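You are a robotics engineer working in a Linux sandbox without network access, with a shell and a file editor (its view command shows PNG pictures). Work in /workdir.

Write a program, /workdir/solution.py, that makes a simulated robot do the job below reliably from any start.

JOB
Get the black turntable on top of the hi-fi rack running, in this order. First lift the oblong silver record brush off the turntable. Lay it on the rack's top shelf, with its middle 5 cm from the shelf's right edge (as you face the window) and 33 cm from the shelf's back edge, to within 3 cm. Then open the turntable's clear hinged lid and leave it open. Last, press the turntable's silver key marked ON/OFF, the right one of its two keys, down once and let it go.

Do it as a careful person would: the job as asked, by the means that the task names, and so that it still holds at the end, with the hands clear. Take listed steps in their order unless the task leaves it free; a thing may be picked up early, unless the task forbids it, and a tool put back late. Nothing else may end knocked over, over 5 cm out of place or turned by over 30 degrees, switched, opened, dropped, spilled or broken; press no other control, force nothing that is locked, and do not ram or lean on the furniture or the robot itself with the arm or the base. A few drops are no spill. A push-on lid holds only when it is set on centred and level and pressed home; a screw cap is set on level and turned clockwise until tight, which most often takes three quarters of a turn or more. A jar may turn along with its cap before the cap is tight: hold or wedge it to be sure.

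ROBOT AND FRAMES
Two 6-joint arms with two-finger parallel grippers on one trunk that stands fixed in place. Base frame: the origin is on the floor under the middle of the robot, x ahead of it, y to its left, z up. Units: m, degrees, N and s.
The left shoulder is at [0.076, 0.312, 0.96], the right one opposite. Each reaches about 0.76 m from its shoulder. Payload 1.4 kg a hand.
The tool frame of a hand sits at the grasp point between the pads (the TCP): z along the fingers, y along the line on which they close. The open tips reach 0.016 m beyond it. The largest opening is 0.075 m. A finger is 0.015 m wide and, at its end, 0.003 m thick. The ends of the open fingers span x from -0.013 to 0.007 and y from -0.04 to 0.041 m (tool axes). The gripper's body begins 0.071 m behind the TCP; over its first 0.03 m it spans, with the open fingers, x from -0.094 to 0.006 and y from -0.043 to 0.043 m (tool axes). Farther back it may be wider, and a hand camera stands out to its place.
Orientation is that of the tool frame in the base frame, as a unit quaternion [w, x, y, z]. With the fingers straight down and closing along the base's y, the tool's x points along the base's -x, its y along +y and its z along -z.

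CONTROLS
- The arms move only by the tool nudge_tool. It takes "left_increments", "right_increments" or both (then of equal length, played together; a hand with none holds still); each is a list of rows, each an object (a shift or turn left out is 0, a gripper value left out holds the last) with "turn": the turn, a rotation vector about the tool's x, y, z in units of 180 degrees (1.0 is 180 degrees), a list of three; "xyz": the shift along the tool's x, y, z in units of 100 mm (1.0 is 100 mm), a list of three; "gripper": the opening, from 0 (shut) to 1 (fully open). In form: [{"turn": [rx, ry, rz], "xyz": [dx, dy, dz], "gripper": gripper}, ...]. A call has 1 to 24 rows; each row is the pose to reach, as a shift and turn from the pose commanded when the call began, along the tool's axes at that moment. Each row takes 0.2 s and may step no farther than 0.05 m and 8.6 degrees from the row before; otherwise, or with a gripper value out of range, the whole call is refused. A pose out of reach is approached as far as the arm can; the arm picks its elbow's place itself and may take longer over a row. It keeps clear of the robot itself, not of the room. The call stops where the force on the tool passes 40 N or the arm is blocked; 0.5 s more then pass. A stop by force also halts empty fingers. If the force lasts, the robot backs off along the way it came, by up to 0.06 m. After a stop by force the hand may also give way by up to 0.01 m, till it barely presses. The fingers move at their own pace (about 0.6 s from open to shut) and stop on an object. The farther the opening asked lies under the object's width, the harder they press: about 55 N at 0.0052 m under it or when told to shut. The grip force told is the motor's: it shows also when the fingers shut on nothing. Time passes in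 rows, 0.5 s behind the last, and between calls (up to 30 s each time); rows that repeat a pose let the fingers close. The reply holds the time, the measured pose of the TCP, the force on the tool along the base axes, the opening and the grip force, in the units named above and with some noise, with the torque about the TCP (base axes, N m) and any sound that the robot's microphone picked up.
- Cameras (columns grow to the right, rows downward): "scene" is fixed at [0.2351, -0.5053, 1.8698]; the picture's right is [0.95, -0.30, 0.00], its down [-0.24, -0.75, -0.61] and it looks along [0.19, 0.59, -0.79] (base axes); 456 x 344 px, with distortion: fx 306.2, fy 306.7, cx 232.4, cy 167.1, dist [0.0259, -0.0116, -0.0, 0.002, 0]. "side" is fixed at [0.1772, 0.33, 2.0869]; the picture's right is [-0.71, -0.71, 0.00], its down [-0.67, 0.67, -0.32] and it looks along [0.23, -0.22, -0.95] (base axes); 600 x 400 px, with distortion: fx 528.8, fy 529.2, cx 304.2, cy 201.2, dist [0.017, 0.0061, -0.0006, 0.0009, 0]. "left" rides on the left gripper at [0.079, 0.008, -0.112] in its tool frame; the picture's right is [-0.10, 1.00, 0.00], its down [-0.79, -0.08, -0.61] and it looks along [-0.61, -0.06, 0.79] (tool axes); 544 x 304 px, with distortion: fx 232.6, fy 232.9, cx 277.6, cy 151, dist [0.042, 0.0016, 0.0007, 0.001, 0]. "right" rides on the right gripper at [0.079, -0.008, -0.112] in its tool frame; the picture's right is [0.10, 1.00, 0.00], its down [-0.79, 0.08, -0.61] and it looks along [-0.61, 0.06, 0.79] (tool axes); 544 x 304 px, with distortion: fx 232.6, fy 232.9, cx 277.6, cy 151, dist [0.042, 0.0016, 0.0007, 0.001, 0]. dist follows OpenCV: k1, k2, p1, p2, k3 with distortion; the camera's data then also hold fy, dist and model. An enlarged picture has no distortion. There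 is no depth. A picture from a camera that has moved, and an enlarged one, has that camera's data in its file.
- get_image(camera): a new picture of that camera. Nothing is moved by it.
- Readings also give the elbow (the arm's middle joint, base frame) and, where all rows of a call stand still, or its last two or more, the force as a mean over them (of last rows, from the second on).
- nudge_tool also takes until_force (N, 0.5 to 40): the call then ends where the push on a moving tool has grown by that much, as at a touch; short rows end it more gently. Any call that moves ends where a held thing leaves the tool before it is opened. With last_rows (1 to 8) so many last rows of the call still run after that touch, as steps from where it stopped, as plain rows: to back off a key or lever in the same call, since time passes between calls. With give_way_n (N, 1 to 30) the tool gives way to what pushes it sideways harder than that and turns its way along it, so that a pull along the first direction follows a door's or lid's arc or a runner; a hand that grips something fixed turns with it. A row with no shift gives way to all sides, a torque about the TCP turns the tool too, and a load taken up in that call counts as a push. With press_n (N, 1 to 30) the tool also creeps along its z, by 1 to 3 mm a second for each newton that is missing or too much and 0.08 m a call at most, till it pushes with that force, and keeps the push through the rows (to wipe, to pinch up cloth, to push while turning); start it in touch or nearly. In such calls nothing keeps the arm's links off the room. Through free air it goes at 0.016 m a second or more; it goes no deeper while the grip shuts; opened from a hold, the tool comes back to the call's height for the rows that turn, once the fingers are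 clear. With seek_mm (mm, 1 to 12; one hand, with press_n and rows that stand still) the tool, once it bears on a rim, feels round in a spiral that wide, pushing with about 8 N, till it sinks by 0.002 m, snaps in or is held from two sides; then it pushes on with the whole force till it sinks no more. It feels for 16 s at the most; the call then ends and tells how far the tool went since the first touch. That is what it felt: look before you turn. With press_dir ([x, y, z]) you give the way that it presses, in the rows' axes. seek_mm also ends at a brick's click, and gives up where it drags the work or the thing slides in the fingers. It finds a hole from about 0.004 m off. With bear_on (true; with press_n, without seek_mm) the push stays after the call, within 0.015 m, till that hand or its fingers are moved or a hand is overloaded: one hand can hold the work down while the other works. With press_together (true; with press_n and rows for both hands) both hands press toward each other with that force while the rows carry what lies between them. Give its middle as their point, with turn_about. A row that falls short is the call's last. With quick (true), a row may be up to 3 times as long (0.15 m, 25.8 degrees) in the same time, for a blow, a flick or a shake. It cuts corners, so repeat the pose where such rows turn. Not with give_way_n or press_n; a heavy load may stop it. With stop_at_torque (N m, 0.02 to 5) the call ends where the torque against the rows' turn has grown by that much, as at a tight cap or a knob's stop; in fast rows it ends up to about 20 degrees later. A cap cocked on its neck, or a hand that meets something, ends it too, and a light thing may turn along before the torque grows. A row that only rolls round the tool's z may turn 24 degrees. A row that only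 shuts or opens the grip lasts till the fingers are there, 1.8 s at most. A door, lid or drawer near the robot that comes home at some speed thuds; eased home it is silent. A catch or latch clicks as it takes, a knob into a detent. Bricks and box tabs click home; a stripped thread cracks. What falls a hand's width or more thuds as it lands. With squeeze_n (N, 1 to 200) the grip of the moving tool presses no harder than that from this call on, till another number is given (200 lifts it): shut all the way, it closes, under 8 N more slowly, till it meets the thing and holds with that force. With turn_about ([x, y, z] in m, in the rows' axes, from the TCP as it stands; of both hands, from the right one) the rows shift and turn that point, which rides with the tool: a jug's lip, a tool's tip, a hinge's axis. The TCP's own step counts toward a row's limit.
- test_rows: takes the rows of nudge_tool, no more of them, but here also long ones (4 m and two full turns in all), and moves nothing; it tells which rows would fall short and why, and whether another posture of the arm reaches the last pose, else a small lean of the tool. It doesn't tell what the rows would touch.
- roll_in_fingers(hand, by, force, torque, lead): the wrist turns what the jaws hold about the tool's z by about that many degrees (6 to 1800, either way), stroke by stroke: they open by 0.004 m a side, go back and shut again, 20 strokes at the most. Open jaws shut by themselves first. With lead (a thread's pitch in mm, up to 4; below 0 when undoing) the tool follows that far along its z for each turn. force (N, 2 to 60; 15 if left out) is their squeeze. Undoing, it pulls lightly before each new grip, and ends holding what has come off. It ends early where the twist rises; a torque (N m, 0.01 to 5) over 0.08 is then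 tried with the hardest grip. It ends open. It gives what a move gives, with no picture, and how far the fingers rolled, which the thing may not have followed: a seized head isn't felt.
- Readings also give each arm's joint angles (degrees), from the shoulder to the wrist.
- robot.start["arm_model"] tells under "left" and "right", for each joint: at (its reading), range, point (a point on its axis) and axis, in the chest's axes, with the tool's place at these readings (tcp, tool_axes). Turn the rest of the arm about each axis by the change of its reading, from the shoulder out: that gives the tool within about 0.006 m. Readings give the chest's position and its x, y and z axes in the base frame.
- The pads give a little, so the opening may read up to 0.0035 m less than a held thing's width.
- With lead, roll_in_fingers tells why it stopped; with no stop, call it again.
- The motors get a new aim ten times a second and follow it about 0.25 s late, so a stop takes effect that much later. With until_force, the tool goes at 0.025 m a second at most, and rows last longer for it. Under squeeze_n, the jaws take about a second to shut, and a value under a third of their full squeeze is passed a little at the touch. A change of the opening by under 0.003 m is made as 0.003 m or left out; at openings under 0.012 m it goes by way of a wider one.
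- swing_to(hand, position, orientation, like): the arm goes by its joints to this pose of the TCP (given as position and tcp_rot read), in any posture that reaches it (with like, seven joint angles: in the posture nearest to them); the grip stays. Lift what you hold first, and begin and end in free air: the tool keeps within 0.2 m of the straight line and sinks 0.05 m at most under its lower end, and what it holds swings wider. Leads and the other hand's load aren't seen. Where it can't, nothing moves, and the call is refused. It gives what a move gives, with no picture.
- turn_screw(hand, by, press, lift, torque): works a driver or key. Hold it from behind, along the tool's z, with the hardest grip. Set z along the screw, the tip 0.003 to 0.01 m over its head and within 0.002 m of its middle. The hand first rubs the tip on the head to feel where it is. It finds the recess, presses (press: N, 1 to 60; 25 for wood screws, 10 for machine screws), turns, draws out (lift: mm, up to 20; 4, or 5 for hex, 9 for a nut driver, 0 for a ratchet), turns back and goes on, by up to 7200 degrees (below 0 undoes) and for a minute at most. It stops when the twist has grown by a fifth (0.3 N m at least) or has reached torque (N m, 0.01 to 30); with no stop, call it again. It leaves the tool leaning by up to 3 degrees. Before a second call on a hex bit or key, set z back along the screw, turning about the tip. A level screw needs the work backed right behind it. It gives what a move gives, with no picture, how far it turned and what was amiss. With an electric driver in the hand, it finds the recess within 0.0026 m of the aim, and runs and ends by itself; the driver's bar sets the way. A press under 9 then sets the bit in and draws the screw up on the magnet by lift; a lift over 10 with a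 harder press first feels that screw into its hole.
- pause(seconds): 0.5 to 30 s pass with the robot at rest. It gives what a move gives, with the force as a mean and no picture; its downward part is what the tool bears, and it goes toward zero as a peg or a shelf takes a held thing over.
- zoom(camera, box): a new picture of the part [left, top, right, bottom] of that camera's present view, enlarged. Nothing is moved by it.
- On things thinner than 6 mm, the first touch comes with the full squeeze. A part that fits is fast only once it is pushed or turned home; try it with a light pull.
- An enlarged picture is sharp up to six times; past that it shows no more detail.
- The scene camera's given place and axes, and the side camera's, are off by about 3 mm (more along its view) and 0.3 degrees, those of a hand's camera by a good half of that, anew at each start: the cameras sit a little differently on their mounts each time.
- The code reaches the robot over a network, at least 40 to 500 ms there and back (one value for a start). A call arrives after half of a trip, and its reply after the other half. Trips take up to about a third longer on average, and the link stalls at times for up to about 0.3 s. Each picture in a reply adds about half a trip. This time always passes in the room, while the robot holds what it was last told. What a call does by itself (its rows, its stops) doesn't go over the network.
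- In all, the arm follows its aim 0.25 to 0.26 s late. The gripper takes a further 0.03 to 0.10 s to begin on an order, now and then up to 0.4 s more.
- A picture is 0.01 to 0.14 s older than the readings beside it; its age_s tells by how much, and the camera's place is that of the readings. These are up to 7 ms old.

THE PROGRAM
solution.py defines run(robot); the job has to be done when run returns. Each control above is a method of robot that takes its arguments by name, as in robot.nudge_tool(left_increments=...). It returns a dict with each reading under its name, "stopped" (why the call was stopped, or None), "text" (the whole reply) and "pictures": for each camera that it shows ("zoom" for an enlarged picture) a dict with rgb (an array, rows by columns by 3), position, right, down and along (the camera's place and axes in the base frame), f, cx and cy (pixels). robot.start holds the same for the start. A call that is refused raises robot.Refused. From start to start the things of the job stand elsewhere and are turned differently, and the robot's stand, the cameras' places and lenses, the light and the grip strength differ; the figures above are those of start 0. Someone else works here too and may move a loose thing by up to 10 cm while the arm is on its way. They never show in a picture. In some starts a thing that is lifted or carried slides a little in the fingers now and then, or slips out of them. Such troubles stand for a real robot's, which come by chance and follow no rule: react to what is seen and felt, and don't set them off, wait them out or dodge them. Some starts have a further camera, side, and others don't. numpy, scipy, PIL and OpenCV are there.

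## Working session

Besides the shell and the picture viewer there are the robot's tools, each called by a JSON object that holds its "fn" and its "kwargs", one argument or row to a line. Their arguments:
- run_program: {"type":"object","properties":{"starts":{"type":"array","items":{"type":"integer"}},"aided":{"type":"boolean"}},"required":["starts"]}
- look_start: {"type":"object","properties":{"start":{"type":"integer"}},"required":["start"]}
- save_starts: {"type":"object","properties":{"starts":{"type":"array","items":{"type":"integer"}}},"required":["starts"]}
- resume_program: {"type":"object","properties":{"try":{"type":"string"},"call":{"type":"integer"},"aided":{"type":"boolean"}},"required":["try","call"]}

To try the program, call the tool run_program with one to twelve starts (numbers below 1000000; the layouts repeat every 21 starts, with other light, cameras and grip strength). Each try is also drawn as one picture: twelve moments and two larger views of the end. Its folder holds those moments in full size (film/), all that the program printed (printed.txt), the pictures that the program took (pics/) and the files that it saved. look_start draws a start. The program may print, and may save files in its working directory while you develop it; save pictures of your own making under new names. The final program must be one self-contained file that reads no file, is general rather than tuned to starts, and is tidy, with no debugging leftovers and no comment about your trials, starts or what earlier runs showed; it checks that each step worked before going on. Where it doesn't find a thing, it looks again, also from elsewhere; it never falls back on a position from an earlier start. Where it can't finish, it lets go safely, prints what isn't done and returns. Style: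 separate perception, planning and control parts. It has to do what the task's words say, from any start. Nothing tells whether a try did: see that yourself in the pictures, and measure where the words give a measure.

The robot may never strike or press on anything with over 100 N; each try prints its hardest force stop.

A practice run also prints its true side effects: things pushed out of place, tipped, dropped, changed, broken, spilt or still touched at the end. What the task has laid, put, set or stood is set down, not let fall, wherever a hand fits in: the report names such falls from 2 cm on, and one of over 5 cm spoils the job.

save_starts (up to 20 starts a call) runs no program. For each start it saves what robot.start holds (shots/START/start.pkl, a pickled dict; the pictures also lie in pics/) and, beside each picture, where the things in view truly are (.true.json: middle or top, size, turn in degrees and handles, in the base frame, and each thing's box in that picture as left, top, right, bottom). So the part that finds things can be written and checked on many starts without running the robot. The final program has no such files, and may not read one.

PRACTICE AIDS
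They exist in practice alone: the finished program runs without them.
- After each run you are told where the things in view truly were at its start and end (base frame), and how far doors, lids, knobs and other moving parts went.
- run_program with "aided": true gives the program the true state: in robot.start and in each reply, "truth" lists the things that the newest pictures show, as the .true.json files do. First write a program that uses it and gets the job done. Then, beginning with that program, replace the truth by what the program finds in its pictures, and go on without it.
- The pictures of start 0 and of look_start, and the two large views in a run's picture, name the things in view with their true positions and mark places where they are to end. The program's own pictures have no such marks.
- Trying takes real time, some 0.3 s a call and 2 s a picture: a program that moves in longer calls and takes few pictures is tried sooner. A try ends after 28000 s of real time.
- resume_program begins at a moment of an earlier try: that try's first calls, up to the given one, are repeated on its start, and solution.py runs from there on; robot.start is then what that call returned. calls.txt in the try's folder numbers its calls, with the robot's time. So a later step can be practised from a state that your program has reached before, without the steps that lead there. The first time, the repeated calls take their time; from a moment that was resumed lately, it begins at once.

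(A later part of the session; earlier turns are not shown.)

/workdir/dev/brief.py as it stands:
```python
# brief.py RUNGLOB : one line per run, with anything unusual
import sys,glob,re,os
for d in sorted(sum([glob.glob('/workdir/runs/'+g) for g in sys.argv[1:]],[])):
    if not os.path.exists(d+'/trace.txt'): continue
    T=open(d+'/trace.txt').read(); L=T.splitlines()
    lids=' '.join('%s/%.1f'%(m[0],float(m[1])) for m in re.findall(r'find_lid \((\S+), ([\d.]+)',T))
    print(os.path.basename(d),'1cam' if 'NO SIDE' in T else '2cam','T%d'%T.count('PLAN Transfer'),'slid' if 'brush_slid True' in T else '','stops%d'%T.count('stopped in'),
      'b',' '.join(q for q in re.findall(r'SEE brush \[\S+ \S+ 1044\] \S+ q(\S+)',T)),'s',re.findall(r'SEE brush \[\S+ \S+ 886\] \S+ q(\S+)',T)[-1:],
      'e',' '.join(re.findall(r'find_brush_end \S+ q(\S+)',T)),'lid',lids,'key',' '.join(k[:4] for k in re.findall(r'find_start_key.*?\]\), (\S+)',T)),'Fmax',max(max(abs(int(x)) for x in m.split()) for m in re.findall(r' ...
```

{"fn": "run_program", "kwargs": {
  "starts": [1002,1003,1007,1008,1010,1016,1019,1022,1023,1024],
  "aided": true
}}

```text
start 1002: the program ran to its end; ended at 157 s after 125 calls; force stops 0; side effects: none; picture: runs/020_start1002/film.png
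truly, at the start (base frame, m): carbon record brush middle [0.459, 0.093, 1.062], turned 0.0 degrees; turntable lid middle [0.571, 0.254, 1.028], turned to -0.0 degrees (shut 0.0, open 75.0); black turntable start key middle [0.415, 0.089, 0.98], slid to -0.0 (shut 0.0, open 0.002); brass weight middle [0.415, 0.436, 0.986], turned -90.0 degrees; fir cone middle [0.451, -0.478, 0.967], turned -96.0 degrees; stylus box lid middle [0.459, 0.537, 0.916], turned to -0.0 degrees (shut 0.0, open 105.0); stylus box middle [0.46, 0.537, 0.899], turned -90.0 degrees; fir cone middle [0.399, -0.605, 0.965], turned 76.0 degrees; right speaker grille middle [0.373, -0.549, 0.639], turned -102.0 degrees; black turntable speed key middle [0.415, 0.129, 0.98], slid to -0.0 (shut 0.0, open 0.002); right loudspeaker middle [0.491, -0.574, 0.638], turned -102.0 degrees; red ornament middle [0.4, 0.001, 0.649], turned -90.0 degrees; record middle [0.59, 0.304, 0.995], turned -90.0 degrees; black turntable platter middle [0.59, 0.304, 0.981], turned to -0.0 degrees (shut 0.0, open 360.0); disc player power key middle [0.398, 0.435, 0.675], slid to -0.0 (shut 0.0, open 0.002); disc tray middle [0.491, 0.375, 0.726], slid to 0.0 (shut 0.0, open 0.15)
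truly, at the end (base frame, m): carbon record brush middle [0.48, -0.039, 0.904], turned 25.0 degrees; turntable lid middle [0.76, 0.254, 1.188], turned to 73.7 degrees (shut 0.0, open 75.0); black turntable start key middle [0.415, 0.089, 0.98], slid to -0.0 (shut 0.0, open 0.002); fir cone middle [0.451, -0.478, 0.967], turned -96.0 degrees; brass weight middle [0.415, 0.436, 0.986], turned -90.0 degrees; fir cone middle [0.399, -0.605, 0.965], turned 76.0 degrees; stylus box lid middle [0.459, 0.537, 0.916], turned to -0.0 degrees (shut 0.0, open 105.0); black turntable speed key middle [0.415, 0.129, 0.98], slid to -0.0 (shut 0.0, open 0.002)
truly, parts that move: turntable lid turns from 0 (shut) to 75 (open) degrees: -0 at the start, -0 to 73.7 on the way, 73.7 at the end; black turntable start key slides from 0 (shut) to 2 (open) mm: -0 at the start, -0 to 2 on the way, -0 at the end; stylus box lid turns from 0 (shut) to 105 (open) degrees: -0 at the start, -0 to -0 on the way, -0 at the end; black turntable speed key slides from 0 (shut) to 2 (open) mm: -0 at the start, -0 to -0 on the way, -0 at the end; black turntable platter turns from 0 (shut) to 360 (open) degrees: -0 at the start, -0 to 767.8 on the way, 767.8 at the end; disc player power key slides from 0 (shut) to 2 (open) mm: -0 at the start, -0 to -0 on the way, -0 at the end; disc tray slides from 0 (shut) to 150 (open) mm: 0 at the start, 0 to 0 on the way, 0 at the end; disc player next key slides from 0 (shut) to 2 (open) mm: -0 at the start, -0 to -0 on the way, -0 at the end
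Done: the brush lies on the shelf, the lid is open and the turntable runs.

start 1003: the program ran to its end; ended at 193 s after 120 calls; force stops 1, the hardest at 40 N; side effects: none; picture: runs/020_start1003/film.png
truly, at the start (base frame, m): carbon record brush middle [0.541, -0.115, 1.062], turned -45.0 degrees; turntable lid middle [0.654, -0.154, 1.028], turned to -0.0 degrees (shut 0.0, open 75.0); black turntable start key middle [0.427, -0.16, 0.98], slid to -0.0 (shut 0.0, open 0.002); red ornament middle [0.354, -0.211, 0.649], turned -135.0 degrees; black turntable cue lever middle [0.57, -0.324, 0.985], turned to -0.0 degrees (shut 0.0, open 50.0); black turntable speed key middle [0.455, -0.132, 0.98], slid to -0.0 (shut 0.0, open 0.002); fir cone middle [0.051, -0.587, 0.967], turned -141.0 degrees; fir cone middle [0.502, -0.134, 0.789], turned -133.0 degrees; disc player stop key middle [0.453, -0.11, 0.701], slid to -0.0 (shut 0.0, open 0.002); black turntable arm tube middle [0.629, -0.341, 1.022], turned to -0.1 degrees (shut 0.0, open 14.0); brass weight middle [0.672, 0.086, 0.986], turned -135.0 degrees; black turntable tonearm middle [0.634, -0.346, 1.016], turned to -0.0 degrees (shut 0.0, open 51.0); fir cone middle [0.619, -0.004, 0.791], turned -131.0 degrees; disc player pause key middle [0.479, -0.083, 0.701], slid to -0.0 (shut 0.0, open 0.002); disc player open key middle [0.543, -0.02, 0.701], slid to -0.0 (shut 0.0, open 0.002); disc player play key middle [0.508, -0.055, 0.701], slid to -0.0 (shut 0.0, open 0.002)
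truly, at the end (base frame, m): carbon record brush middle [0.376, -0.29, 0.904], turned -19.0 degrees; turntable lid middle [0.788, -0.288, 1.188], turned to 74.0 degrees (shut 0.0, open 75.0); black turntable start key middle [0.427, -0.16, 0.98], slid to -0.0 (shut 0.0, open 0.002); fir cone middle [0.051, -0.587, 0.967], turned -141.0 degrees; black turntable cue lever middle [0.57, -0.324, 0.985], turned to -0.0 degrees (shut 0.0, open 50.0); fir cone middle [-0.075, -0.639, 0.965], turned 31.0 degrees; black turntable speed key middle [0.455, -0.132, 0.98], slid to -0.0 (shut 0.0, open 0.002); black turntable arm tube middle [0.629, -0.341, 1.022], turned to -0.1 degrees (shut 0.0, open 14.0); black turntable tonearm middle [0.634, -0.346, 1.016], turned to 0.0 degrees (shut 0.0, open 51.0); brass weight middle [0.672, 0.086, 0.986], turned -135.0 degrees
truly, parts that move: turntable lid turns from 0 (shut) to 75 (open) degrees: -0 at the start, -0 to 74 on the way, 74 at the end; black turntable start key slides from 0 (shut) to 2 (open) mm: -0 at the start, -0 to 2 on the way, -0 at the end; black turntable cue lever turns from 0 (shut) to 50 (open) degrees: -0 at the start, -0 to -0 on the way, -0 at the end; black turntable speed key slides from 0 (shut) to 2 (open) mm: -0 at the start, -0 to -0 on the way, -0 at the end; disc player stop key slides from 0 (shut) to 2 (open) mm: -0 at the start, -0 to -0 on the way, -0 at the end; black turntable arm tube turns from 0 (shut) to 14 (open) degrees: -0.1 at the start, -0.1 to -0.1 on the way, -0.1 at the end; black turntable tonearm turns from 0 (shut) to 51 (open) degrees: -0 at the start, -0 to -0 on the way, 0 at the end; disc player pause key slides from 0 (shut) to 2 (open) mm: -0 at the start, -0 to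 -0 on the way, -0 at the end
the left arm stopped: stopped in row 1 (left hand): the force on the tool passed its limit at 40 N (the readings are from after the stop); the commanded pose is now the measured one
Done: the brush lies on the shelf, the lid is open and the turntable runs.

start 1007: the program ran to its end; ended at 249 s after 147 calls; force stops 0; side effects: none; picture: runs/020_start1007/film.png
truly, at the start (base frame, m): carbon record brush middle [0.611, 0.077, 1.062], turned 0.0 degrees; turntable lid middle [0.621, 0.204, 1.028], turned to -0.0 degrees (shut 0.0, open 75.0); black turntable start key middle [0.465, 0.039, 0.98], slid to -0.0 (shut 0.0, open 0.002); brass weight middle [0.465, 0.386, 0.986], turned -90.0 degrees; fir cone middle [0.501, -0.528, 0.967], turned -96.0 degrees; stylus box lid middle [0.509, 0.487, 0.916], turned to -0.0 degrees (shut 0.0, open 105.0); stylus box middle [0.51, 0.487, 0.899], turned -90.0 degrees; red ornament middle [0.45, -0.049, 0.649], turned -90.0 degrees; disc player next key middle [0.448, 0.016, 0.701], slid to -0.0 (shut 0.0, open 0.002); right speaker grille middle [0.423, -0.599, 0.639], turned -102.0 degrees; black turntable speed key middle [0.465, 0.079, 0.98], slid to -0.0 (shut 0.0, open 0.002); disc player back key middle [0.448, 0.052, 0.701], slid to -0.0 (shut 0.0, open 0.002); disc player power key middle [0.448, 0.385, 0.675], slid to -0.0 (shut 0.0, open 0.002); right loudspeaker middle [0.541, -0.624, 0.638], turned -102.0 degrees; disc player stop key middle [0.448, 0.092, 0.701], slid to -0.0 (shut 0.0, open 0.002); black turntable cue lever middle [0.682, 0.024, 0.985], turned to -0.0 degrees (shut 0.0, open 50.0)
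truly, at the end (base frame, m): carbon record brush middle [0.529, -0.095, 0.904], turned 26.0 degrees; turntable lid middle [0.801, 0.204, 1.187], turned to 71.2 degrees (shut 0.0, open 75.0); black turntable start key middle [0.465, 0.039, 0.98], slid to -0.0 (shut 0.0, open 0.002); fir cone middle [0.501, -0.528, 0.967], turned -96.0 degrees; brass weight middle [0.465, 0.386, 0.986], turned -90.0 degrees; stylus box lid middle [0.509, 0.487, 0.916], turned to -0.0 degrees (shut 0.0, open 105.0); fir cone middle [0.449, -0.655, 0.965], turned 76.0 degrees; black turntable speed key middle [0.465, 0.079, 0.98], slid to -0.0 (shut 0.0, open 0.002)
truly, parts that move: turntable lid turns from 0 (shut) to 75 (open) degrees: -0 at the start, -0 to 71.2 on the way, 71.2 at the end; black turntable start key slides from 0 (shut) to 2 (open) mm: -0 at the start, -0 to 2 on the way, -0 at the end; stylus box lid turns from 0 (shut) to 105 (open) degrees: -0 at the start, -0 to -0 on the way, -0 at the end; disc player next key slides from 0 (shut) to 2 (open) mm: -0 at the start, -0 to -0 on the way, -0 at the end; black turntable speed key slides from 0 (shut) to 2 (open) mm: -0 at the start, -0 to -0 on the way, -0 at the end; disc player back key slides from 0 (shut) to 2 (open) mm: -0 at the start, -0 to -0 on the way, -0 at the end; disc player power key slides from 0 (shut) to 2 (open) mm: -0 at the start, -0 to -0 on the way, -0 at the end; disc player stop key slides from 0 (shut) to 2 (open) mm: -0 at the start, -0 to -0 on the way, -0 at the end
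Done: the brush lies on the shelf, the lid is open and the turntable runs.

start 1008: the program ran to its end; ended at 222 s after 126 calls; force stops 0; side effects: none; picture: runs/020_start1008/film.png
truly, at the start (base frame, m): carbon record brush middle [0.485, 0.108, 1.062], turned 0.0 degrees; turntable lid middle [0.571, 0.254, 1.028], turned to -0.0 degrees (shut 0.0, open 75.0); black turntable start key middle [0.415, 0.089, 0.98], slid to -0.0 (shut 0.0, open 0.002); brass weight middle [0.415, 0.436, 0.986], turned -90.0 degrees; fir cone middle [0.451, -0.478, 0.967], turned -96.0 degrees; stylus box lid middle [0.459, 0.537, 0.916], turned to -0.0 degrees (shut 0.0, open 105.0); stylus box middle [0.46, 0.537, 0.899], turned -90.0 degrees; right speaker grille middle [0.373, -0.549, 0.639], turned -102.0 degrees; black turntable speed key middle [0.415, 0.129, 0.98], slid to -0.0 (shut 0.0, open 0.002); red ornament middle [0.4, 0.001, 0.649], turned -90.0 degrees; right loudspeaker middle [0.491, -0.574, 0.638], turned -102.0 degrees; record middle [0.59, 0.304, 0.995], turned -90.0 degrees; black turntable platter middle [0.59, 0.304, 0.981], turned to -0.0 degrees (shut 0.0, open 360.0); disc player power key middle [0.398, 0.435, 0.675], slid to -0.0 (shut 0.0, open 0.002); disc player next key middle [0.398, 0.066, 0.701], slid to -0.0 (shut 0.0, open 0.002); disc tray middle [0.491, 0.375, 0.726], slid to 0.0 (shut 0.0, open 0.15)
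truly, at the end (base frame, m): carbon record brush middle [0.478, -0.051, 0.904], turned 10.0 degrees; turntable lid middle [0.763, 0.254, 1.188], turned to 74.7 degrees (shut 0.0, open 75.0); black turntable start key middle [0.415, 0.089, 0.98], slid to -0.0 (shut 0.0, open 0.002); fir cone middle [0.399, -0.605, 0.965], turned 76.0 degrees; fir cone middle [0.451, -0.478, 0.967], turned -96.0 degrees; brass weight middle [0.415, 0.436, 0.986], turned -90.0 degrees; stylus box lid middle [0.459, 0.537, 0.916], turned to -0.0 degrees (shut 0.0, open 105.0); right speaker grille middle [0.373, -0.549, 0.639], turned -102.0 degrees
truly, parts that move: turntable lid turns from 0 (shut) to 75 (open) degrees: -0 at the start, -0 to 74.7 on the way, 74.7 at the end; black turntable start key slides from 0 (shut) to 2 (open) mm: -0 at the start, -0 to 2 on the way, -0 at the end; stylus box lid turns from 0 (shut) to 105 (open) degrees: -0 at the start, -0 to -0 on the way, -0 at the end; black turntable speed key slides from 0 (shut) to 2 (open) mm: -0 at the start, -0 to -0 on the way, -0 at the end; black turntable platter turns from 0 (shut) to 360 (open) degrees: -0 at the start, -0 to 1007.8 on the way, 1007.8 at the end; disc player power key slides from 0 (shut) to 2 (open) mm: -0 at the start, -0 to -0 on the way, -0 at the end; disc player next key slides from 0 (shut) to 2 (open) mm: -0 at the start, -0 to -0 on the way, -0 at the end; disc tray slides from 0 (shut) to 150 (open) mm: 0 at the start, 0 to 0 on the way, 0 at the end
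Done: the brush lies on the shelf, the lid is open and the turntable runs.

start 1010: the program ran to its end; ended at 193 s after 150 calls; force stops 0; side effects: none; picture: runs/020_start1010/film.png
truly, at the start (base frame, m): carbon record brush middle [0.628, 0.131, 1.062], turned 0.0 degrees; turntable lid middle [0.621, 0.204, 1.028], turned to -0.0 degrees (shut 0.0, open 75.0); black turntable start key middle [0.465, 0.039, 0.98], slid to -0.0 (shut 0.0, open 0.002); brass weight middle [0.465, 0.386, 0.986], turned -90.0 degrees; stylus box lid middle [0.509, 0.487, 0.916], turned to -0.0 degrees (shut 0.0, open 105.0); stylus box middle [0.51, 0.487, 0.899], turned -90.0 degrees; red ornament middle [0.45, -0.049, 0.649], turned -90.0 degrees; disc player next key middle [0.448, 0.016, 0.701], slid to -0.0 (shut 0.0, open 0.002); right speaker grille middle [0.423, -0.599, 0.639], turned -102.0 degrees; black turntable speed key middle [0.465, 0.079, 0.98], slid to -0.0 (shut 0.0, open 0.002); disc player back key middle [0.448, 0.052, 0.701], slid to -0.0 (shut 0.0, open 0.002); disc player power key middle [0.448, 0.385, 0.675], slid to -0.0 (shut 0.0, open 0.002); disc player stop key middle [0.448, 0.092, 0.701], slid to -0.0 (shut 0.0, open 0.002); right loudspeaker middle [0.541, -0.624, 0.638], turned -102.0 degrees; black turntable cue lever middle [0.682, 0.024, 0.985], turned to -0.0 degrees (shut 0.0, open 50.0); record middle [0.64, 0.254, 0.995], turned -90.0 degrees
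truly, at the end (base frame, m): carbon record brush middle [0.522, -0.097, 0.904], turned 23.0 degrees; turntable lid middle [0.806, 0.204, 1.188], turned to 72.7 degrees (shut 0.0, open 75.0); black turntable start key middle [0.465, 0.039, 0.98], slid to -0.0 (shut 0.0, open 0.002); brass weight middle [0.465, 0.386, 0.986], turned -90.0 degrees; fir cone middle [0.501, -0.528, 0.967], turned -96.0 degrees; stylus box lid middle [0.509, 0.487, 0.916], turned to -0.0 degrees (shut 0.0, open 105.0); fir cone middle [0.449, -0.655, 0.965], turned 76.0 degrees; black turntable speed key middle [0.465, 0.079, 0.98], slid to -0.0 (shut 0.0, open 0.002)
truly, parts that move: turntable lid turns from 0 (shut) to 75 (open) degrees: -0 at the start, -0 to 72.7 on the way, 72.7 at the end; black turntable start key slides from 0 (shut) to 2 (open) mm: -0 at the start, -0 to 2 on the way, -0 at the end; stylus box lid turns from 0 (shut) to 105 (open) degrees: -0 at the start, -0 to -0 on the way, -0 at the end; disc player next key slides from 0 (shut) to 2 (open) mm: -0 at the start, -0 to -0 on the way, -0 at the end; black turntable speed key slides from 0 (shut) to 2 (open) mm: -0 at the start, -0 to -0 on the way, -0 at the end; disc player back key slides from 0 (shut) to 2 (open) mm: -0 at the start, -0 to -0 on the way, -0 at the end; disc player power key slides from 0 (shut) to 2 (open) mm: -0 at the start, -0 to -0 on the way, -0 at the end; disc player stop key slides from 0 (shut) to 2 (open) mm: -0 at the start, -0 to -0 on the way, -0 at the end
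Done: the brush lies on the shelf, the lid is open and the turntable runs.

start 1016: the program ran to its end; ended at 166 s after 115 calls; force stops 0; side effects: none; picture: runs/020_start1016/film.png
truly, at the start (base frame, m): carbon record brush middle [0.554, -0.119, 1.062], turned -45.0 degrees; turntable lid middle [0.654, -0.154, 1.028], turned to -0.0 degrees (shut 0.0, open 75.0); black turntable start key middle [0.427, -0.16, 0.98], slid to -0.0 (shut 0.0, open 0.002); red ornament middle [0.354, -0.211, 0.649], turned -135.0 degrees; black turntable cue lever middle [0.57, -0.324, 0.985], turned to -0.0 degrees (shut 0.0, open 50.0); black turntable speed key middle [0.455, -0.132, 0.98], slid to -0.0 (shut 0.0, open 0.002); fir cone middle [0.051, -0.587, 0.967], turned -141.0 degrees; brass weight middle [0.672, 0.086, 0.986], turned -135.0 degrees; black turntable arm tube middle [0.629, -0.341, 1.022], turned to -0.1 degrees (shut 0.0, open 14.0); black turntable tonearm middle [0.634, -0.346, 1.016], turned to -0.0 degrees (shut 0.0, open 51.0); fir cone middle [0.619, -0.004, 0.791], turned -131.0 degrees; disc player pause key middle [0.479, -0.083, 0.701], slid to -0.0 (shut 0.0, open 0.002); disc player open key middle [0.543, -0.02, 0.701], slid to -0.0 (shut 0.0, open 0.002); disc player play key middle [0.508, -0.055, 0.701], slid to -0.0 (shut 0.0, open 0.002); stylus box middle [0.776, 0.125, 0.899], turned -135.0 degrees; stylus box lid middle [0.775, 0.126, 0.916], turned to -0.0 degrees (shut 0.0, open 105.0)
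truly, at the end (base frame, m): carbon record brush middle [0.386, -0.288, 0.904], turned -18.0 degrees; turntable lid middle [0.78, -0.28, 1.187], turned to 70.8 degrees (shut 0.0, open 75.0); black turntable start key middle [0.427, -0.16, 0.98], slid to -0.0 (shut 0.0, open 0.002); fir cone middle [0.051, -0.587, 0.967], turned -141.0 degrees; fir cone middle [-0.075, -0.639, 0.965], turned 31.0 degrees; black turntable cue lever middle [0.57, -0.324, 0.985], turned to -0.0 degrees (shut 0.0, open 50.0); black turntable arm tube middle [0.629, -0.341, 1.022], turned to -0.1 degrees (shut 0.0, open 14.0); brass weight middle [0.672, 0.086, 0.986], turned -135.0 degrees; black turntable speed key middle [0.455, -0.132, 0.98], slid to -0.0 (shut 0.0, open 0.002); black turntable tonearm middle [0.634, -0.346, 1.016], turned to 0.0 degrees (shut 0.0, open 51.0)
truly, parts that move: turntable lid turns from 0 (shut) to 75 (open) degrees: -0 at the start, -0 to 70.8 on the way, 70.8 at the end; black turntable start key slides from 0 (shut) to 2 (open) mm: -0 at the start, -0 to 2 on the way, -0 at the end; black turntable cue lever turns from 0 (shut) to 50 (open) degrees: -0 at the start, -0 to -0 on the way, -0 at the end; black turntable speed key slides from 0 (shut) to 2 (open) mm: -0 at the start, -0 to -0 on the way, -0 at the end; black turntable arm tube turns from 0 (shut) to 14 (open) degrees: -0.1 at the start, -0.1 to -0.1 on the way, -0.1 at the end; black turntable tonearm turns from 0 (shut) to 51 (open) degrees: -0 at the start, -0 to -0 on the way, 0 at the end; disc player pause key slides from 0 (shut) to 2 (open) mm: -0 at the start, -0 to -0 on the way, -0 at the end; disc player open key slides from 0 (shut) to 2 (open) mm: -0 at the start, -0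 to -0 on the way, -0 at the end
Done: the brush lies on the shelf, the lid is open and the turntable runs.

start 1019: the program ran to its end; ended at 201 s after 112 calls; force stops 0; side effects: none; picture: runs/020_start1019/film.png
truly, at the start (base frame, m): carbon record brush middle [0.561, 0.048, 1.062], turned 0.0 degrees; turntable lid middle [0.571, 0.254, 1.028], turned to -0.0 degrees (shut 0.0, open 75.0); black turntable start key middle [0.415, 0.089, 0.98], slid to -0.0 (shut 0.0, open 0.002); brass weight middle [0.415, 0.436, 0.986], turned -90.0 degrees; stylus box lid middle [0.459, 0.537, 0.916], turned to -0.0 degrees (shut 0.0, open 105.0); stylus box middle [0.46, 0.537, 0.899], turned -90.0 degrees; right speaker grille middle [0.373, -0.549, 0.639], turned -102.0 degrees; black turntable speed key middle [0.415, 0.129, 0.98], slid to -0.0 (shut 0.0, open 0.002); red ornament middle [0.4, 0.001, 0.649], turned -90.0 degrees; right loudspeaker middle [0.491, -0.574, 0.638], turned -102.0 degrees; record middle [0.59, 0.304, 0.995], turned -90.0 degrees; black turntable platter middle [0.59, 0.304, 0.981], turned to -0.0 degrees (shut 0.0, open 360.0); disc player power key middle [0.398, 0.435, 0.675], slid to -0.0 (shut 0.0, open 0.002); disc player next key middle [0.398, 0.066, 0.701], slid to -0.0 (shut 0.0, open 0.002); disc tray middle [0.491, 0.375, 0.726], slid to 0.0 (shut 0.0, open 0.15); black turntable middle [0.577, 0.254, 0.952], turned -90.0 degrees
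truly, at the end (base frame, m): carbon record brush middle [0.478, -0.045, 0.904], turned 18.0 degrees; turntable lid middle [0.759, 0.254, 1.188], turned to 73.6 degrees (shut 0.0, open 75.0); black turntable start key middle [0.415, 0.089, 0.98], slid to -0.0 (shut 0.0, open 0.002); fir cone middle [0.451, -0.478, 0.967], turned -96.0 degrees; brass weight middle [0.415, 0.436, 0.986], turned -90.0 degrees; fir cone middle [0.399, -0.605, 0.965], turned 76.0 degrees; stylus box lid middle [0.459, 0.537, 0.916], turned to -0.0 degrees (shut 0.0, open 105.0); stylus box middle [0.46, 0.537, 0.899], turned -90.0 degrees; black turntable speed key middle [0.415, 0.129, 0.98], slid to -0.0 (shut 0.0, open 0.002)
truly, parts that move: turntable lid turns from 0 (shut) to 75 (open) degrees: -0 at the start, -0 to 73.6 on the way, 73.6 at the end; black turntable start key slides from 0 (shut) to 2 (open) mm: -0 at the start, -0 to 2 on the way, -0 at the end; stylus box lid turns from 0 (shut) to 105 (open) degrees: -0 at the start, -0 to -0 on the way, -0 at the end; black turntable speed key slides from 0 (shut) to 2 (open) mm: -0 at the start, -0 to -0 on the way, -0 at the end; black turntable platter turns from 0 (shut) to 360 (open) degrees: -0 at the start, -0 to 927.8 on the way, 927.8 at the end; disc player power key slides from 0 (shut) to 2 (open) mm: -0 at the start, -0 to -0 on the way, -0 at the end; disc player next key slides from 0 (shut) to 2 (open) mm: -0 at the start, -0 to -0 on the way, -0 at the end; disc tray slides from 0 (shut) to 150 (open) mm: 0 at the start, 0 to 0 on the way, 0 at the end
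Done: the brush lies on the shelf, the lid is open and the turntable runs.

start 1022: the program ran to its end; ended at 152 s after 123 calls; force stops 0; side effects: none; picture: runs/020_start1022/film.png
truly, at the start (base frame, m): carbon record brush middle [0.515, -0.002, 1.062], turned 0.0 degrees; turntable lid middle [0.621, 0.204, 1.028], turned to -0.0 degrees (shut 0.0, open 75.0); black turntable start key middle [0.465, 0.039, 0.98], slid to -0.0 (shut 0.0, open 0.002); brass weight middle [0.465, 0.386, 0.986], turned -90.0 degrees; fir cone middle [0.501, -0.528, 0.967], turned -96.0 degrees; stylus box lid middle [0.509, 0.487, 0.916], turned to -0.0 degrees (shut 0.0, open 105.0); stylus box middle [0.51, 0.487, 0.899], turned -90.0 degrees; red ornament middle [0.45, -0.049, 0.649], turned -90.0 degrees; disc player next key middle [0.448, 0.016, 0.701], slid to -0.0 (shut 0.0, open 0.002); right speaker grille middle [0.423, -0.599, 0.639], turned -102.0 degrees; black turntable speed key middle [0.465, 0.079, 0.98], slid to -0.0 (shut 0.0, open 0.002); disc player back key middle [0.448, 0.052, 0.701], slid to -0.0 (shut 0.0, open 0.002); disc player power key middle [0.448, 0.385, 0.675], slid to -0.0 (shut 0.0, open 0.002); disc player stop key middle [0.448, 0.092, 0.701], slid to -0.0 (shut 0.0, open 0.002); right loudspeaker middle [0.541, -0.624, 0.638], turned -102.0 degrees; black turntable cue lever middle [0.682, 0.024, 0.985], turned to -0.0 degrees (shut 0.0, open 50.0)
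truly, at the end (base frame, m): carbon record brush middle [0.522, -0.1, 0.904], turned 23.0 degrees; turntable lid middle [0.802, 0.204, 1.187], turned to 71.6 degrees (shut 0.0, open 75.0); black turntable start key middle [0.465, 0.039, 0.98], slid to -0.0 (shut 0.0, open 0.002); fir cone middle [0.501, -0.528, 0.967], turned -96.0 degrees; brass weight middle [0.465, 0.386, 0.986], turned -90.0 degrees; stylus box lid middle [0.509, 0.487, 0.916], turned to -0.0 degrees (shut 0.0, open 105.0); fir cone middle [0.449, -0.655, 0.965], turned 76.0 degrees; black turntable speed key middle [0.465, 0.079, 0.98], slid to -0.0 (shut 0.0, open 0.002)
truly, parts that move: turntable lid turns from 0 (shut) to 75 (open) degrees: -0 at the start, -0 to 71.6 on the way, 71.6 at the end; black turntable start key slides from 0 (shut) to 2 (open) mm: -0 at the start, -0 to 2 on the way, -0 at the end; stylus box lid turns from 0 (shut) to 105 (open) degrees: -0 at the start, -0 to -0 on the way, -0 at the end; disc player next key slides from 0 (shut) to 2 (open) mm: -0 at the start, -0 to -0 on the way, -0 at the end; black turntable speed key slides from 0 (shut) to 2 (open) mm: -0 at the start, -0 to -0 on the way, -0 at the end; disc player back key slides from 0 (shut) to 2 (open) mm: -0 at the start, -0 to -0 on the way, -0 at the end; disc player power key slides from 0 (shut) to 2 (open) mm: -0 at the start, -0 to -0 on the way, -0 at the end; disc player stop key slides from 0 (shut) to 2 (open) mm: -0 at the start, -0 to -0 on the way, -0 at the end
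Done: the brush lies on the shelf, the lid is open and the turntable runs.

start 1023: the program ran to its end; ended at 161 s after 111 calls; force stops 0; side effects: none; picture: runs/020_start1023/film.png
truly, at the start (base frame, m): carbon record brush middle [0.459, 0.093, 1.062], turned 0.0 degrees; turntable lid middle [0.571, 0.254, 1.028], turned to -0.0 degrees (shut 0.0, open 75.0); black turntable start key middle [0.415, 0.089, 0.98], slid to -0.0 (shut 0.0, open 0.002); brass weight middle [0.415, 0.436, 0.986], turned -90.0 degrees; fir cone middle [0.451, -0.478, 0.967], turned -96.0 degrees; stylus box lid middle [0.459, 0.537, 0.916], turned to -0.0 degrees (shut 0.0, open 105.0); stylus box middle [0.46, 0.537, 0.899], turned -90.0 degrees; fir cone middle [0.399, -0.605, 0.965], turned 76.0 degrees; right speaker grille middle [0.373, -0.549, 0.639], turned -102.0 degrees; black turntable speed key middle [0.415, 0.129, 0.98], slid to -0.0 (shut 0.0, open 0.002); right loudspeaker middle [0.491, -0.574, 0.638], turned -102.0 degrees; red ornament middle [0.4, 0.001, 0.649], turned -90.0 degrees; record middle [0.59, 0.304, 0.995], turned -90.0 degrees; black turntable platter middle [0.59, 0.304, 0.981], turned to -0.0 degrees (shut 0.0, open 360.0); disc player power key middle [0.398, 0.435, 0.675], slid to -0.0 (shut 0.0, open 0.002); disc tray middle [0.491, 0.375, 0.726], slid to 0.0 (shut 0.0, open 0.15)
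truly, at the end (base frame, m): carbon record brush middle [0.481, -0.04, 0.904], turned 25.0 degrees; turntable lid middle [0.765, 0.254, 1.188], turned to 75.0 degrees (shut 0.0, open 75.0); black turntable start key middle [0.415, 0.089, 0.98], slid to -0.0 (shut 0.0, open 0.002); fir cone middle [0.451, -0.478, 0.967], turned -96.0 degrees; brass weight middle [0.415, 0.436, 0.986], turned -90.0 degrees; fir cone middle [0.399, -0.605, 0.965], turned 76.0 degrees; stylus box lid middle [0.459, 0.537, 0.916], turned to -0.0 degrees (shut 0.0, open 105.0); black turntable speed key middle [0.415, 0.129, 0.98], slid to -0.0 (shut 0.0, open 0.002)
truly, parts that move: turntable lid turns from 0 (shut) to 75 (open) degrees: -0 at the start, -0 to 75 on the way, 75 at the end; black turntable start key slides from 0 (shut) to 2 (open) mm: -0 at the start, -0 to 2 on the way, -0 at the end; stylus box lid turns from 0 (shut) to 105 (open) degrees: -0 at the start, -0 to -0 on the way, -0 at the end; black turntable speed key slides from 0 (shut) to 2 (open) mm: -0 at the start, -0 to -0 on the way, -0 at the end; black turntable platter turns from 0 (shut) to 360 (open) degrees: -0 at the start, -0 to 913.8 on the way, 913.8 at the end; disc player power key slides from 0 (shut) to 2 (open) mm: -0 at the start, -0 to -0 on the way, -0 at the end; disc tray slides from 0 (shut) to 150 (open) mm: 0 at the start, 0 to 0 on the way, 0 at the end; disc player next key slides from 0 (shut) to 2 (open) mm: -0 at the start, -0 to -0 on the way, -0 at the end
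Done: the brush lies on the shelf, the lid is open and the turntable runs.

start 1024: the program ran to its end; ended at 187 s after 125 calls; force stops 0; side effects: none; picture: runs/020_start1024/film.png
truly, at the start (base frame, m): carbon record brush middle [0.541, -0.115, 1.062], turned -45.0 degrees; turntable lid middle [0.654, -0.154, 1.028], turned to -0.0 degrees (shut 0.0, open 75.0); black turntable start key middle [0.427, -0.16, 0.98], slid to -0.0 (shut 0.0, open 0.002); red ornament middle [0.354, -0.211, 0.649], turned -135.0 degrees; black turntable cue lever middle [0.57, -0.324, 0.985], turned to -0.0 degrees (shut 0.0, open 50.0); black turntable speed key middle [0.455, -0.132, 0.98], slid to -0.0 (shut 0.0, open 0.002); fir cone middle [0.051, -0.587, 0.967], turned -141.0 degrees; fir cone middle [0.502, -0.134, 0.789], turned -133.0 degrees; disc player stop key middle [0.453, -0.11, 0.701], slid to -0.0 (shut 0.0, open 0.002); black turntable arm tube middle [0.629, -0.341, 1.022], turned to -0.1 degrees (shut 0.0, open 14.0); brass weight middle [0.672, 0.086, 0.986], turned -135.0 degrees; black turntable tonearm middle [0.634, -0.346, 1.016], turned to -0.0 degrees (shut 0.0, open 51.0); fir cone middle [0.619, -0.004, 0.791], turned -131.0 degrees; disc player pause key middle [0.479, -0.083, 0.701], slid to -0.0 (shut 0.0, open 0.002); disc player open key middle [0.543, -0.02, 0.701], slid to -0.0 (shut 0.0, open 0.002); disc player play key middle [0.508, -0.055, 0.701], slid to -0.0 (shut 0.0, open 0.002)
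truly, at the end (base frame, m): carbon record brush middle [0.378, -0.287, 0.904], turned -19.0 degrees; turntable lid middle [0.791, -0.29, 1.188], turned to 75.0 degrees (shut 0.0, open 75.0); black turntable start key middle [0.427, -0.16, 0.98], slid to -0.0 (shut 0.0, open 0.002); fir cone middle [0.051, -0.587, 0.967], turned -141.0 degrees; black turntable cue lever middle [0.57, -0.324, 0.985], turned to -0.0 degrees (shut 0.0, open 50.0); fir cone middle [-0.075, -0.639, 0.965], turned 31.0 degrees; black turntable speed key middle [0.455, -0.132, 0.98], slid to -0.0 (shut 0.0, open 0.002); black turntable arm tube middle [0.629, -0.341, 1.022], turned to -0.1 degrees (shut 0.0, open 14.0); black turntable tonearm middle [0.634, -0.346, 1.016], turned to 0.0 degrees (shut 0.0, open 51.0); brass weight middle [0.672, 0.086, 0.986], turned -135.0 degrees
truly, parts that move: turntable lid turns from 0 (shut) to 75 (open) degrees: -0 at the start, -0 to 75 on the way, 75 at the end; black turntable start key slides from 0 (shut) to 2 (open) mm: -0 at the start, -0 to 2 on the way, -0 at the end; black turntable cue lever turns from 0 (shut) to 50 (open) degrees: -0 at the start, -0 to -0 on the way, -0 at the end; black turntable speed key slides from 0 (shut) to 2 (open) mm: -0 at the start, -0 to -0 on the way, -0 at the end; disc player stop key slides from 0 (shut) to 2 (open) mm: -0 at the start, -0 to -0 on the way, -0 at the end; black turntable arm tube turns from 0 (shut) to 14 (open) degrees: -0.1 at the start, -0.1 to -0.1 on the way, -0.1 at the end; black turntable tonearm turns from 0 (shut) to 51 (open) degrees: -0 at the start, -0 to -0 on the way, 0 at the end; disc player pause key slides from 0 (shut) to 2 (open) mm: -0 at the start, -0 to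 -0 on the way, -0 at the end
Done: the brush lies on the shelf, the lid is open and the turntable runs.
```

```bash
cd /workdir; python dev/brief.py '020*'; grep -n -B8 -A6 "passed its limit" runs/020_start1003/trace.txt | cut -c1-130
```

```text
020_start1002 2cam T1  stops0 b 0.58 0.59 s ['0.77'] e 1.54 1.46 1.41 1.59 lid 20.0/3.7 61.5/4.1 73.5/4.7 key 1.18 1.18 Fmax 22  [2 -1] -0.27 goal [-111 -343]  | b[-110 -343 904][25 0] lid 73.7
020_start1003 1cam T1  stops1 b 0.51 0.51 s ['0.64'] e 1.38 1.47 1.48 1.52 lid 78.5/1.4 17.0/2.8 62.0/2.1 73.5/3.1 key 1.24 1.25 Fmax 26  [-1 0] 0.00 goal [-108 -343]  | b[-119 -343 904][26 0] lid 74.0
020_start1007 2cam T2  stops0 b 0.71 0.73 0.61 s ['0.81'] e 1.52 1.48 1.57 1.53 1.55 1.45 1.43 1.64 lid 19.5/2.8 62.0/3.2 71.5/3.0 key 1.21 1.17 Fmax 30  [0 4] -0.12 goal [-109 -344]  | b[-111 -349 904][26 0] lid 71.2
020_start1008 2cam T1  stops0 b 0.70 0.71 s ['0.77'] e 1.52 1.61 1.60 1.64 lid 20.5/2.6 60.5/2.8 74.0/2.4 key 1.30 1.30 Fmax 20  [2 -7] 0.01 goal [-112 -343]  | b[-112 -355 904][10 0] lid 74.7
020_start1010 2cam T2  stops0 b 0.69 0.69 0.57 s ['0.80'] e 1.49 1.55 1.58 1.47 1.23 1.47 1.38 1.53 lid 21.0/3.2 62.0/3.2 73.0/3.8 key 1.24 1.24 Fmax 35  [-0 0] -0.09 goal [-111 -344]  | b[-118 -351 904][23 0] lid 72.7
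020_start1016 1cam T1  stops0 b 0.50 0.50 s ['0.51'] e 1.42 1.53 1.48 1.49 lid 19.0/3.2 62.0/2.0 71.5/2.6 key 1.19 1.20 Fmax 21  [-5 1] 0.00 goal [-110 -344]  | b[-114 -334 904][27 0] lid 70.8
020_start1019 1cam T1  stops0 b 0.66 0.64 s ['0.80'] e 1.57 1.61 1.68 1.61 lid 22.5/3.6 60.0/4.1 74.5/4.2 key 1.26 1.23 Fmax 21  [-3 2] 0.25 goal [-110 -347]  | b[-112 -349 904][18 0] lid 73.6
020_start1022 2cam T1  stops0 b 0.63 0.64 s ['0.79'] e 1.47 1.69 1.73 1.52 lid 20.0/3.2 62.0/3.3 72.0/3.2 key 1.22 1.21 Fmax 44  [-2 -3] -0.12 goal [-109 -346]  | b[-118 -354 904][23 0] lid 71.6
020_start1023 1cam T1  stops0 b 0.59 0.60 s ['0.81'] e 1.42 1.44 1.49 1.53 lid 20.0/3.5 62.5/3.7 75.5/4.0 key 1.23 1.22 Fmax 23  [3 5] -0.25 goal [-111 -344]  | b[-109 -344 904][25 0] lid 75.0
020_start1024 2cam T1  stops0 b 0.65 0.64 s ['0.70'] e 1.43 1.57 1.55 1.46 lid 19.0/3.1 62.5/3.1 75.0/2.8 key 1.27 1.28 Fmax 21  [2 2] -0.02 goal [-113 -344]  | b[-120 -339 904][26 0] lid 75.0
33- 31  46.4 r move [-125 -350 946] p51 lag [-1 -1 -4] F [-2 -1 2] [1 1 -3] op52  | b[-119 -343 904][26 0] lid -0.0  
34- 32  46.4   SEE find_brush_end [-3,3,4] q1.52  | b[-119 -343 904][26 0] lid -0.0
35- 33  49.6 r move [-79 -573 1037] p30 lag [-1 0 -1] F [-0 0 0] [-2 1 -5] op52  | b[-119 -343 904][26 0] lid -0.0  
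36- 34  49.6   SEE brush [-118 -344 886] 26 q0.67  | b[-119 -343 904][26 0] lid -0.0
37- 35  49.6 PLAN Stroke(side='left', tool_point=array([0.007, 0.   , 0.016]), lid_point=array([-0.205, -0.06 ,  1.   ]), yaw=0, p
38- 36  54.5 l move [-247 -58 1013] p90 lag [-1 2 6] F [3 -0 -1] [-2 2 2] op0  | b[-119 -343 904][26 0] lid -0.0  
39- 37  55.8 l rub_li [-231 -61 1010] p90 lag [-2 -1 3] F [5 0 -1] [-3 2 -0] op0  | b[-119 -343 904][26 0] lid -0.0  
40- 38  56.9 l push [-222 -67 1031] p95 lag [-3 1 -1] F [5 -0 -0] [-4 2 0] op0  | b[-119 -343 904][26 0] lid -0.0  
41: 39  58.0 l push [-219 -68 1025] p94 lag [0 0 0] F [0 0 0] [-0 0 0] op0  | b[-119 -343 904][26 0] lid -0.0 stopped in row 1 (le
42- 40  58.9 l relax [-219 -68 1025] p94 lag [0 0 0] F [0 0 0] [-1 0 1] op0  | b[-119 -343 904][26 0] lid -0.0  {'stops so far': '
43- 41  60.4 l rub_li [-250 -61 1028] p90 lag [4 -1 -0] F [-8 -0 1] [4 -3 -1] op0  | b[-119 -343 904][26 0] lid -0.0  {'stops so f
44- 42  64.4 l move [-576 29 1033] p30 lag [2 -3 -4] F [-1 -0 3] [2 -0 -1] op0  | b[-119 -343 904][26 0] lid -0.0  {'stops so far'
45- 43  64.4   SEE find_lid (78.5, 1.3694257776442895)  | b[-119 -343 904][26 0] lid -0.0
46- 43  64.4 PLAN Stroke(side='left', tool_point=array([0.007, 0.   , 0.016]), lid_point=array([-0.205, -0.06 ,  1.   ]), yaw=0, p
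47- 44  69.0 l move [-244 -57 1012] p90 lag [2 3 5] F [-2 -0 0] [1 0 2] op0  | b[-119 -343 904][26 0] lid -0.0  {'stops so far': '
```

```bash
cd /workdir && sed -n 48,58p runs/020_start1003/trace.txt | cut -c1-75; for r in 1022 1010 1007 1016; do echo $r; awk '{ if (match($0,/F \[[-0-9 ]*\]/)) { split(substr($0,RSTART+3,RLENGTH-4),a," "); m=0; for(i in a){v=a[i]<0?-a[i]:a[i]; if(v>m)m=v}; if(m>=26) print } }' runs/020_start$r/trace.txt | cut -c1-125; done; for r in 1022 1016 1024; do grep -A7 "PLAN Stroke(side='left', tool_point=array(\[0.007, 0.   , 0.016\]), lid_point=array(\[-0.205" runs/020_start$r/trace.txt | tail -7| cut -c1-80; echo; done
```

```text
 45  70.3 l rub_li [-230 -60 1009] p90 lag [-1 0 2] F [2 0 -1] [-6 4 0] op0
 46  71.6 l push [-218 -68 1035] p95 lag [-3 2 -4] F [5 -0 -0] [-7 6 2] op0
 47  73.0 l push [-217 -69 1034] p95 lag [-10 2 15] F [24 0 -4] [-22 18 0] 
 48  73.9 l push [-217 -69 1033] p95 lag [-11 2 14] F [26 0 -4] [-23 19 3] 
 49  75.2 l push [-217 -69 1037] p90 lag [-14 2 -14] F [23 0 -3] [-21 18 -1
 50  76.3 l push [-217 -68 1037] p89 lag [-15 3 -22] F [23 0 -2] [-20 14 -0
 51  77.2 l push [-217 -68 1037] p89 lag [-15 3 -32] F [22 0 -1] [-17 17 -2
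 52  78.4 l push [-217 -69 1038] p89 lag [-16 2 -42] F [22 0 -0] [-16 16 2]
 53  79.3 l push [-217 -69 1039] p89 lag [-16 2 -51] F [22 0 0] [-19 16 -2]
 54  80.2 l push [-216 -69 1041] p89 lag [-16 2 -58] F [22 0 1] [-19 18 -4]
 55  81.1 l push [-216 -69 1046] p90 lag [-15 3 -61] F [23 0 1] [-17 16 -3]
1022
 95 111.4 l push [139 39 1205] p116 lag [-5 -1 7] F [44 -0 11] [-20 0 -4] op0  | b[-118 -354 904][23 0] lid 68.2  
 96 112.1 l push [151 41 1206] p115 lag [-4 1 9] F [32 -0 8] [-17 0 -4] op0  | b[-118 -354 904][23 0] lid 71.6  
1010
120 150.1 l push [113 41 1201] p116 lag [-5 1 6] F [26 -0 6] [-15 0 -4] op0  | b[-118 -351 904][23 0] lid 62.8  
122 151.8 l push [138 40 1205] p116 lag [-4 0 8] F [35 -0 9] [-16 1 -4] op0  | b[-118 -351 904][23 0] lid 69.3  
1007
118 195.1 l push [127 40 1203] p116 lag [-4 0 6] F [30 -0 7] [-16 1 -4] op0  | b[-111 -349 904][26 0] lid 64.4  
1016
 41  44.6 l move [-245 39 1009] p90 lag [1 -1 2] F [-2 -0 0] [-2 1 4] op0  | b[-
 42  45.7 l rub_li [-231 40 1001] p89 lag [-2 -0 -6] F [3 -0 -0] [-5 -2 -1] op0 
 43  46.9 l push [-223 40 1030] p95 lag [-2 0 -10] F [4 -0 0] [-2 -0 -2] op0  | 
 44  47.9 l push [-219 40 1025] p94 lag [-3 -0 -1] F [9 -0 -2] [-11 -0 4] op0  |
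 45  48.7 l push [-218 40 1024] p94 lag [-8 -0 -5] F [22 -0 -3] [-24 -1 4] op0  
 46  49.8 l push [-218 40 1027] p89 lag [-10 -1 -27] F [17 -0 -1] [-16 0 -6] op0
 47  50.6 l push [-219 39 1027] p88 lag [-10 -1 -35] F [16 -0 -0] [-13 0 -5] op0

 37  49.8 l move [-247 -56 1011] p90 lag [-1 4 4] F [3 -0 -0] [-4 2 2] op0  | b[
 38  51.0 l rub_li [-232 -58 1010] p90 lag [-3 2 3] F [6 0 -1] [-3 4 1] op0  | b
 39  52.0 l push [-223 -67 1031] p94 lag [-4 2 -2] F [7 0 -1] [-3 2 0] op0  | b[
 40  52.9 l push [-216 -67 1023] p93 lag [-3 1 4] F [6 0 -1] [-5 3 -2] op0  | b[
 41  53.7 l push [-213 -68 1024] p93 lag [-7 1 1] F [15 0 -2] [-11 9 0] op0  | b
 42  54.5 l push [-213 -68 1023] p93 lag [-10 1 1] F [21 0 -3] [-16 13 2] op0  |
 43  55.5 l push [-212 -67 1026] p89 lag [-12 2 -23] F [18 1 -2] [-16 13 -3] op0

 44  59.5 l move [-248 -56 1012] p90 lag [-2 4 5] F [5 0 -1] [3 -0 -0] op0  | b[
 45  60.9 l rub_li [-232 -59 1010] p90 lag [-3 1 3] F [7 0 -1] [-4 3 1] op0  | b
 46  62.0 l push [-223 -66 1031] p95 lag [-3 2 -1] F [6 0 -0] [-3 2 -1] op0  | b
 47  63.0 l push [-221 -67 1028] p94 lag [-7 2 9] F [18 0 -3] [-15 13 2] op0  | 
 48  64.0 l push [-220 -67 1029] p94 lag [-9 2 9] F [21 0 -3] [-18 14 2] op0  | 
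 49  65.1 l push [-220 -67 1032] p89 lag [-12 2 -18] F [18 0 -2] [-18 14 -4] op0
 50  66.0 l push [-221 -66 1032] p89 lag [-13 3 -27] F [18 0 -1] [-16 13 -3] op0
```

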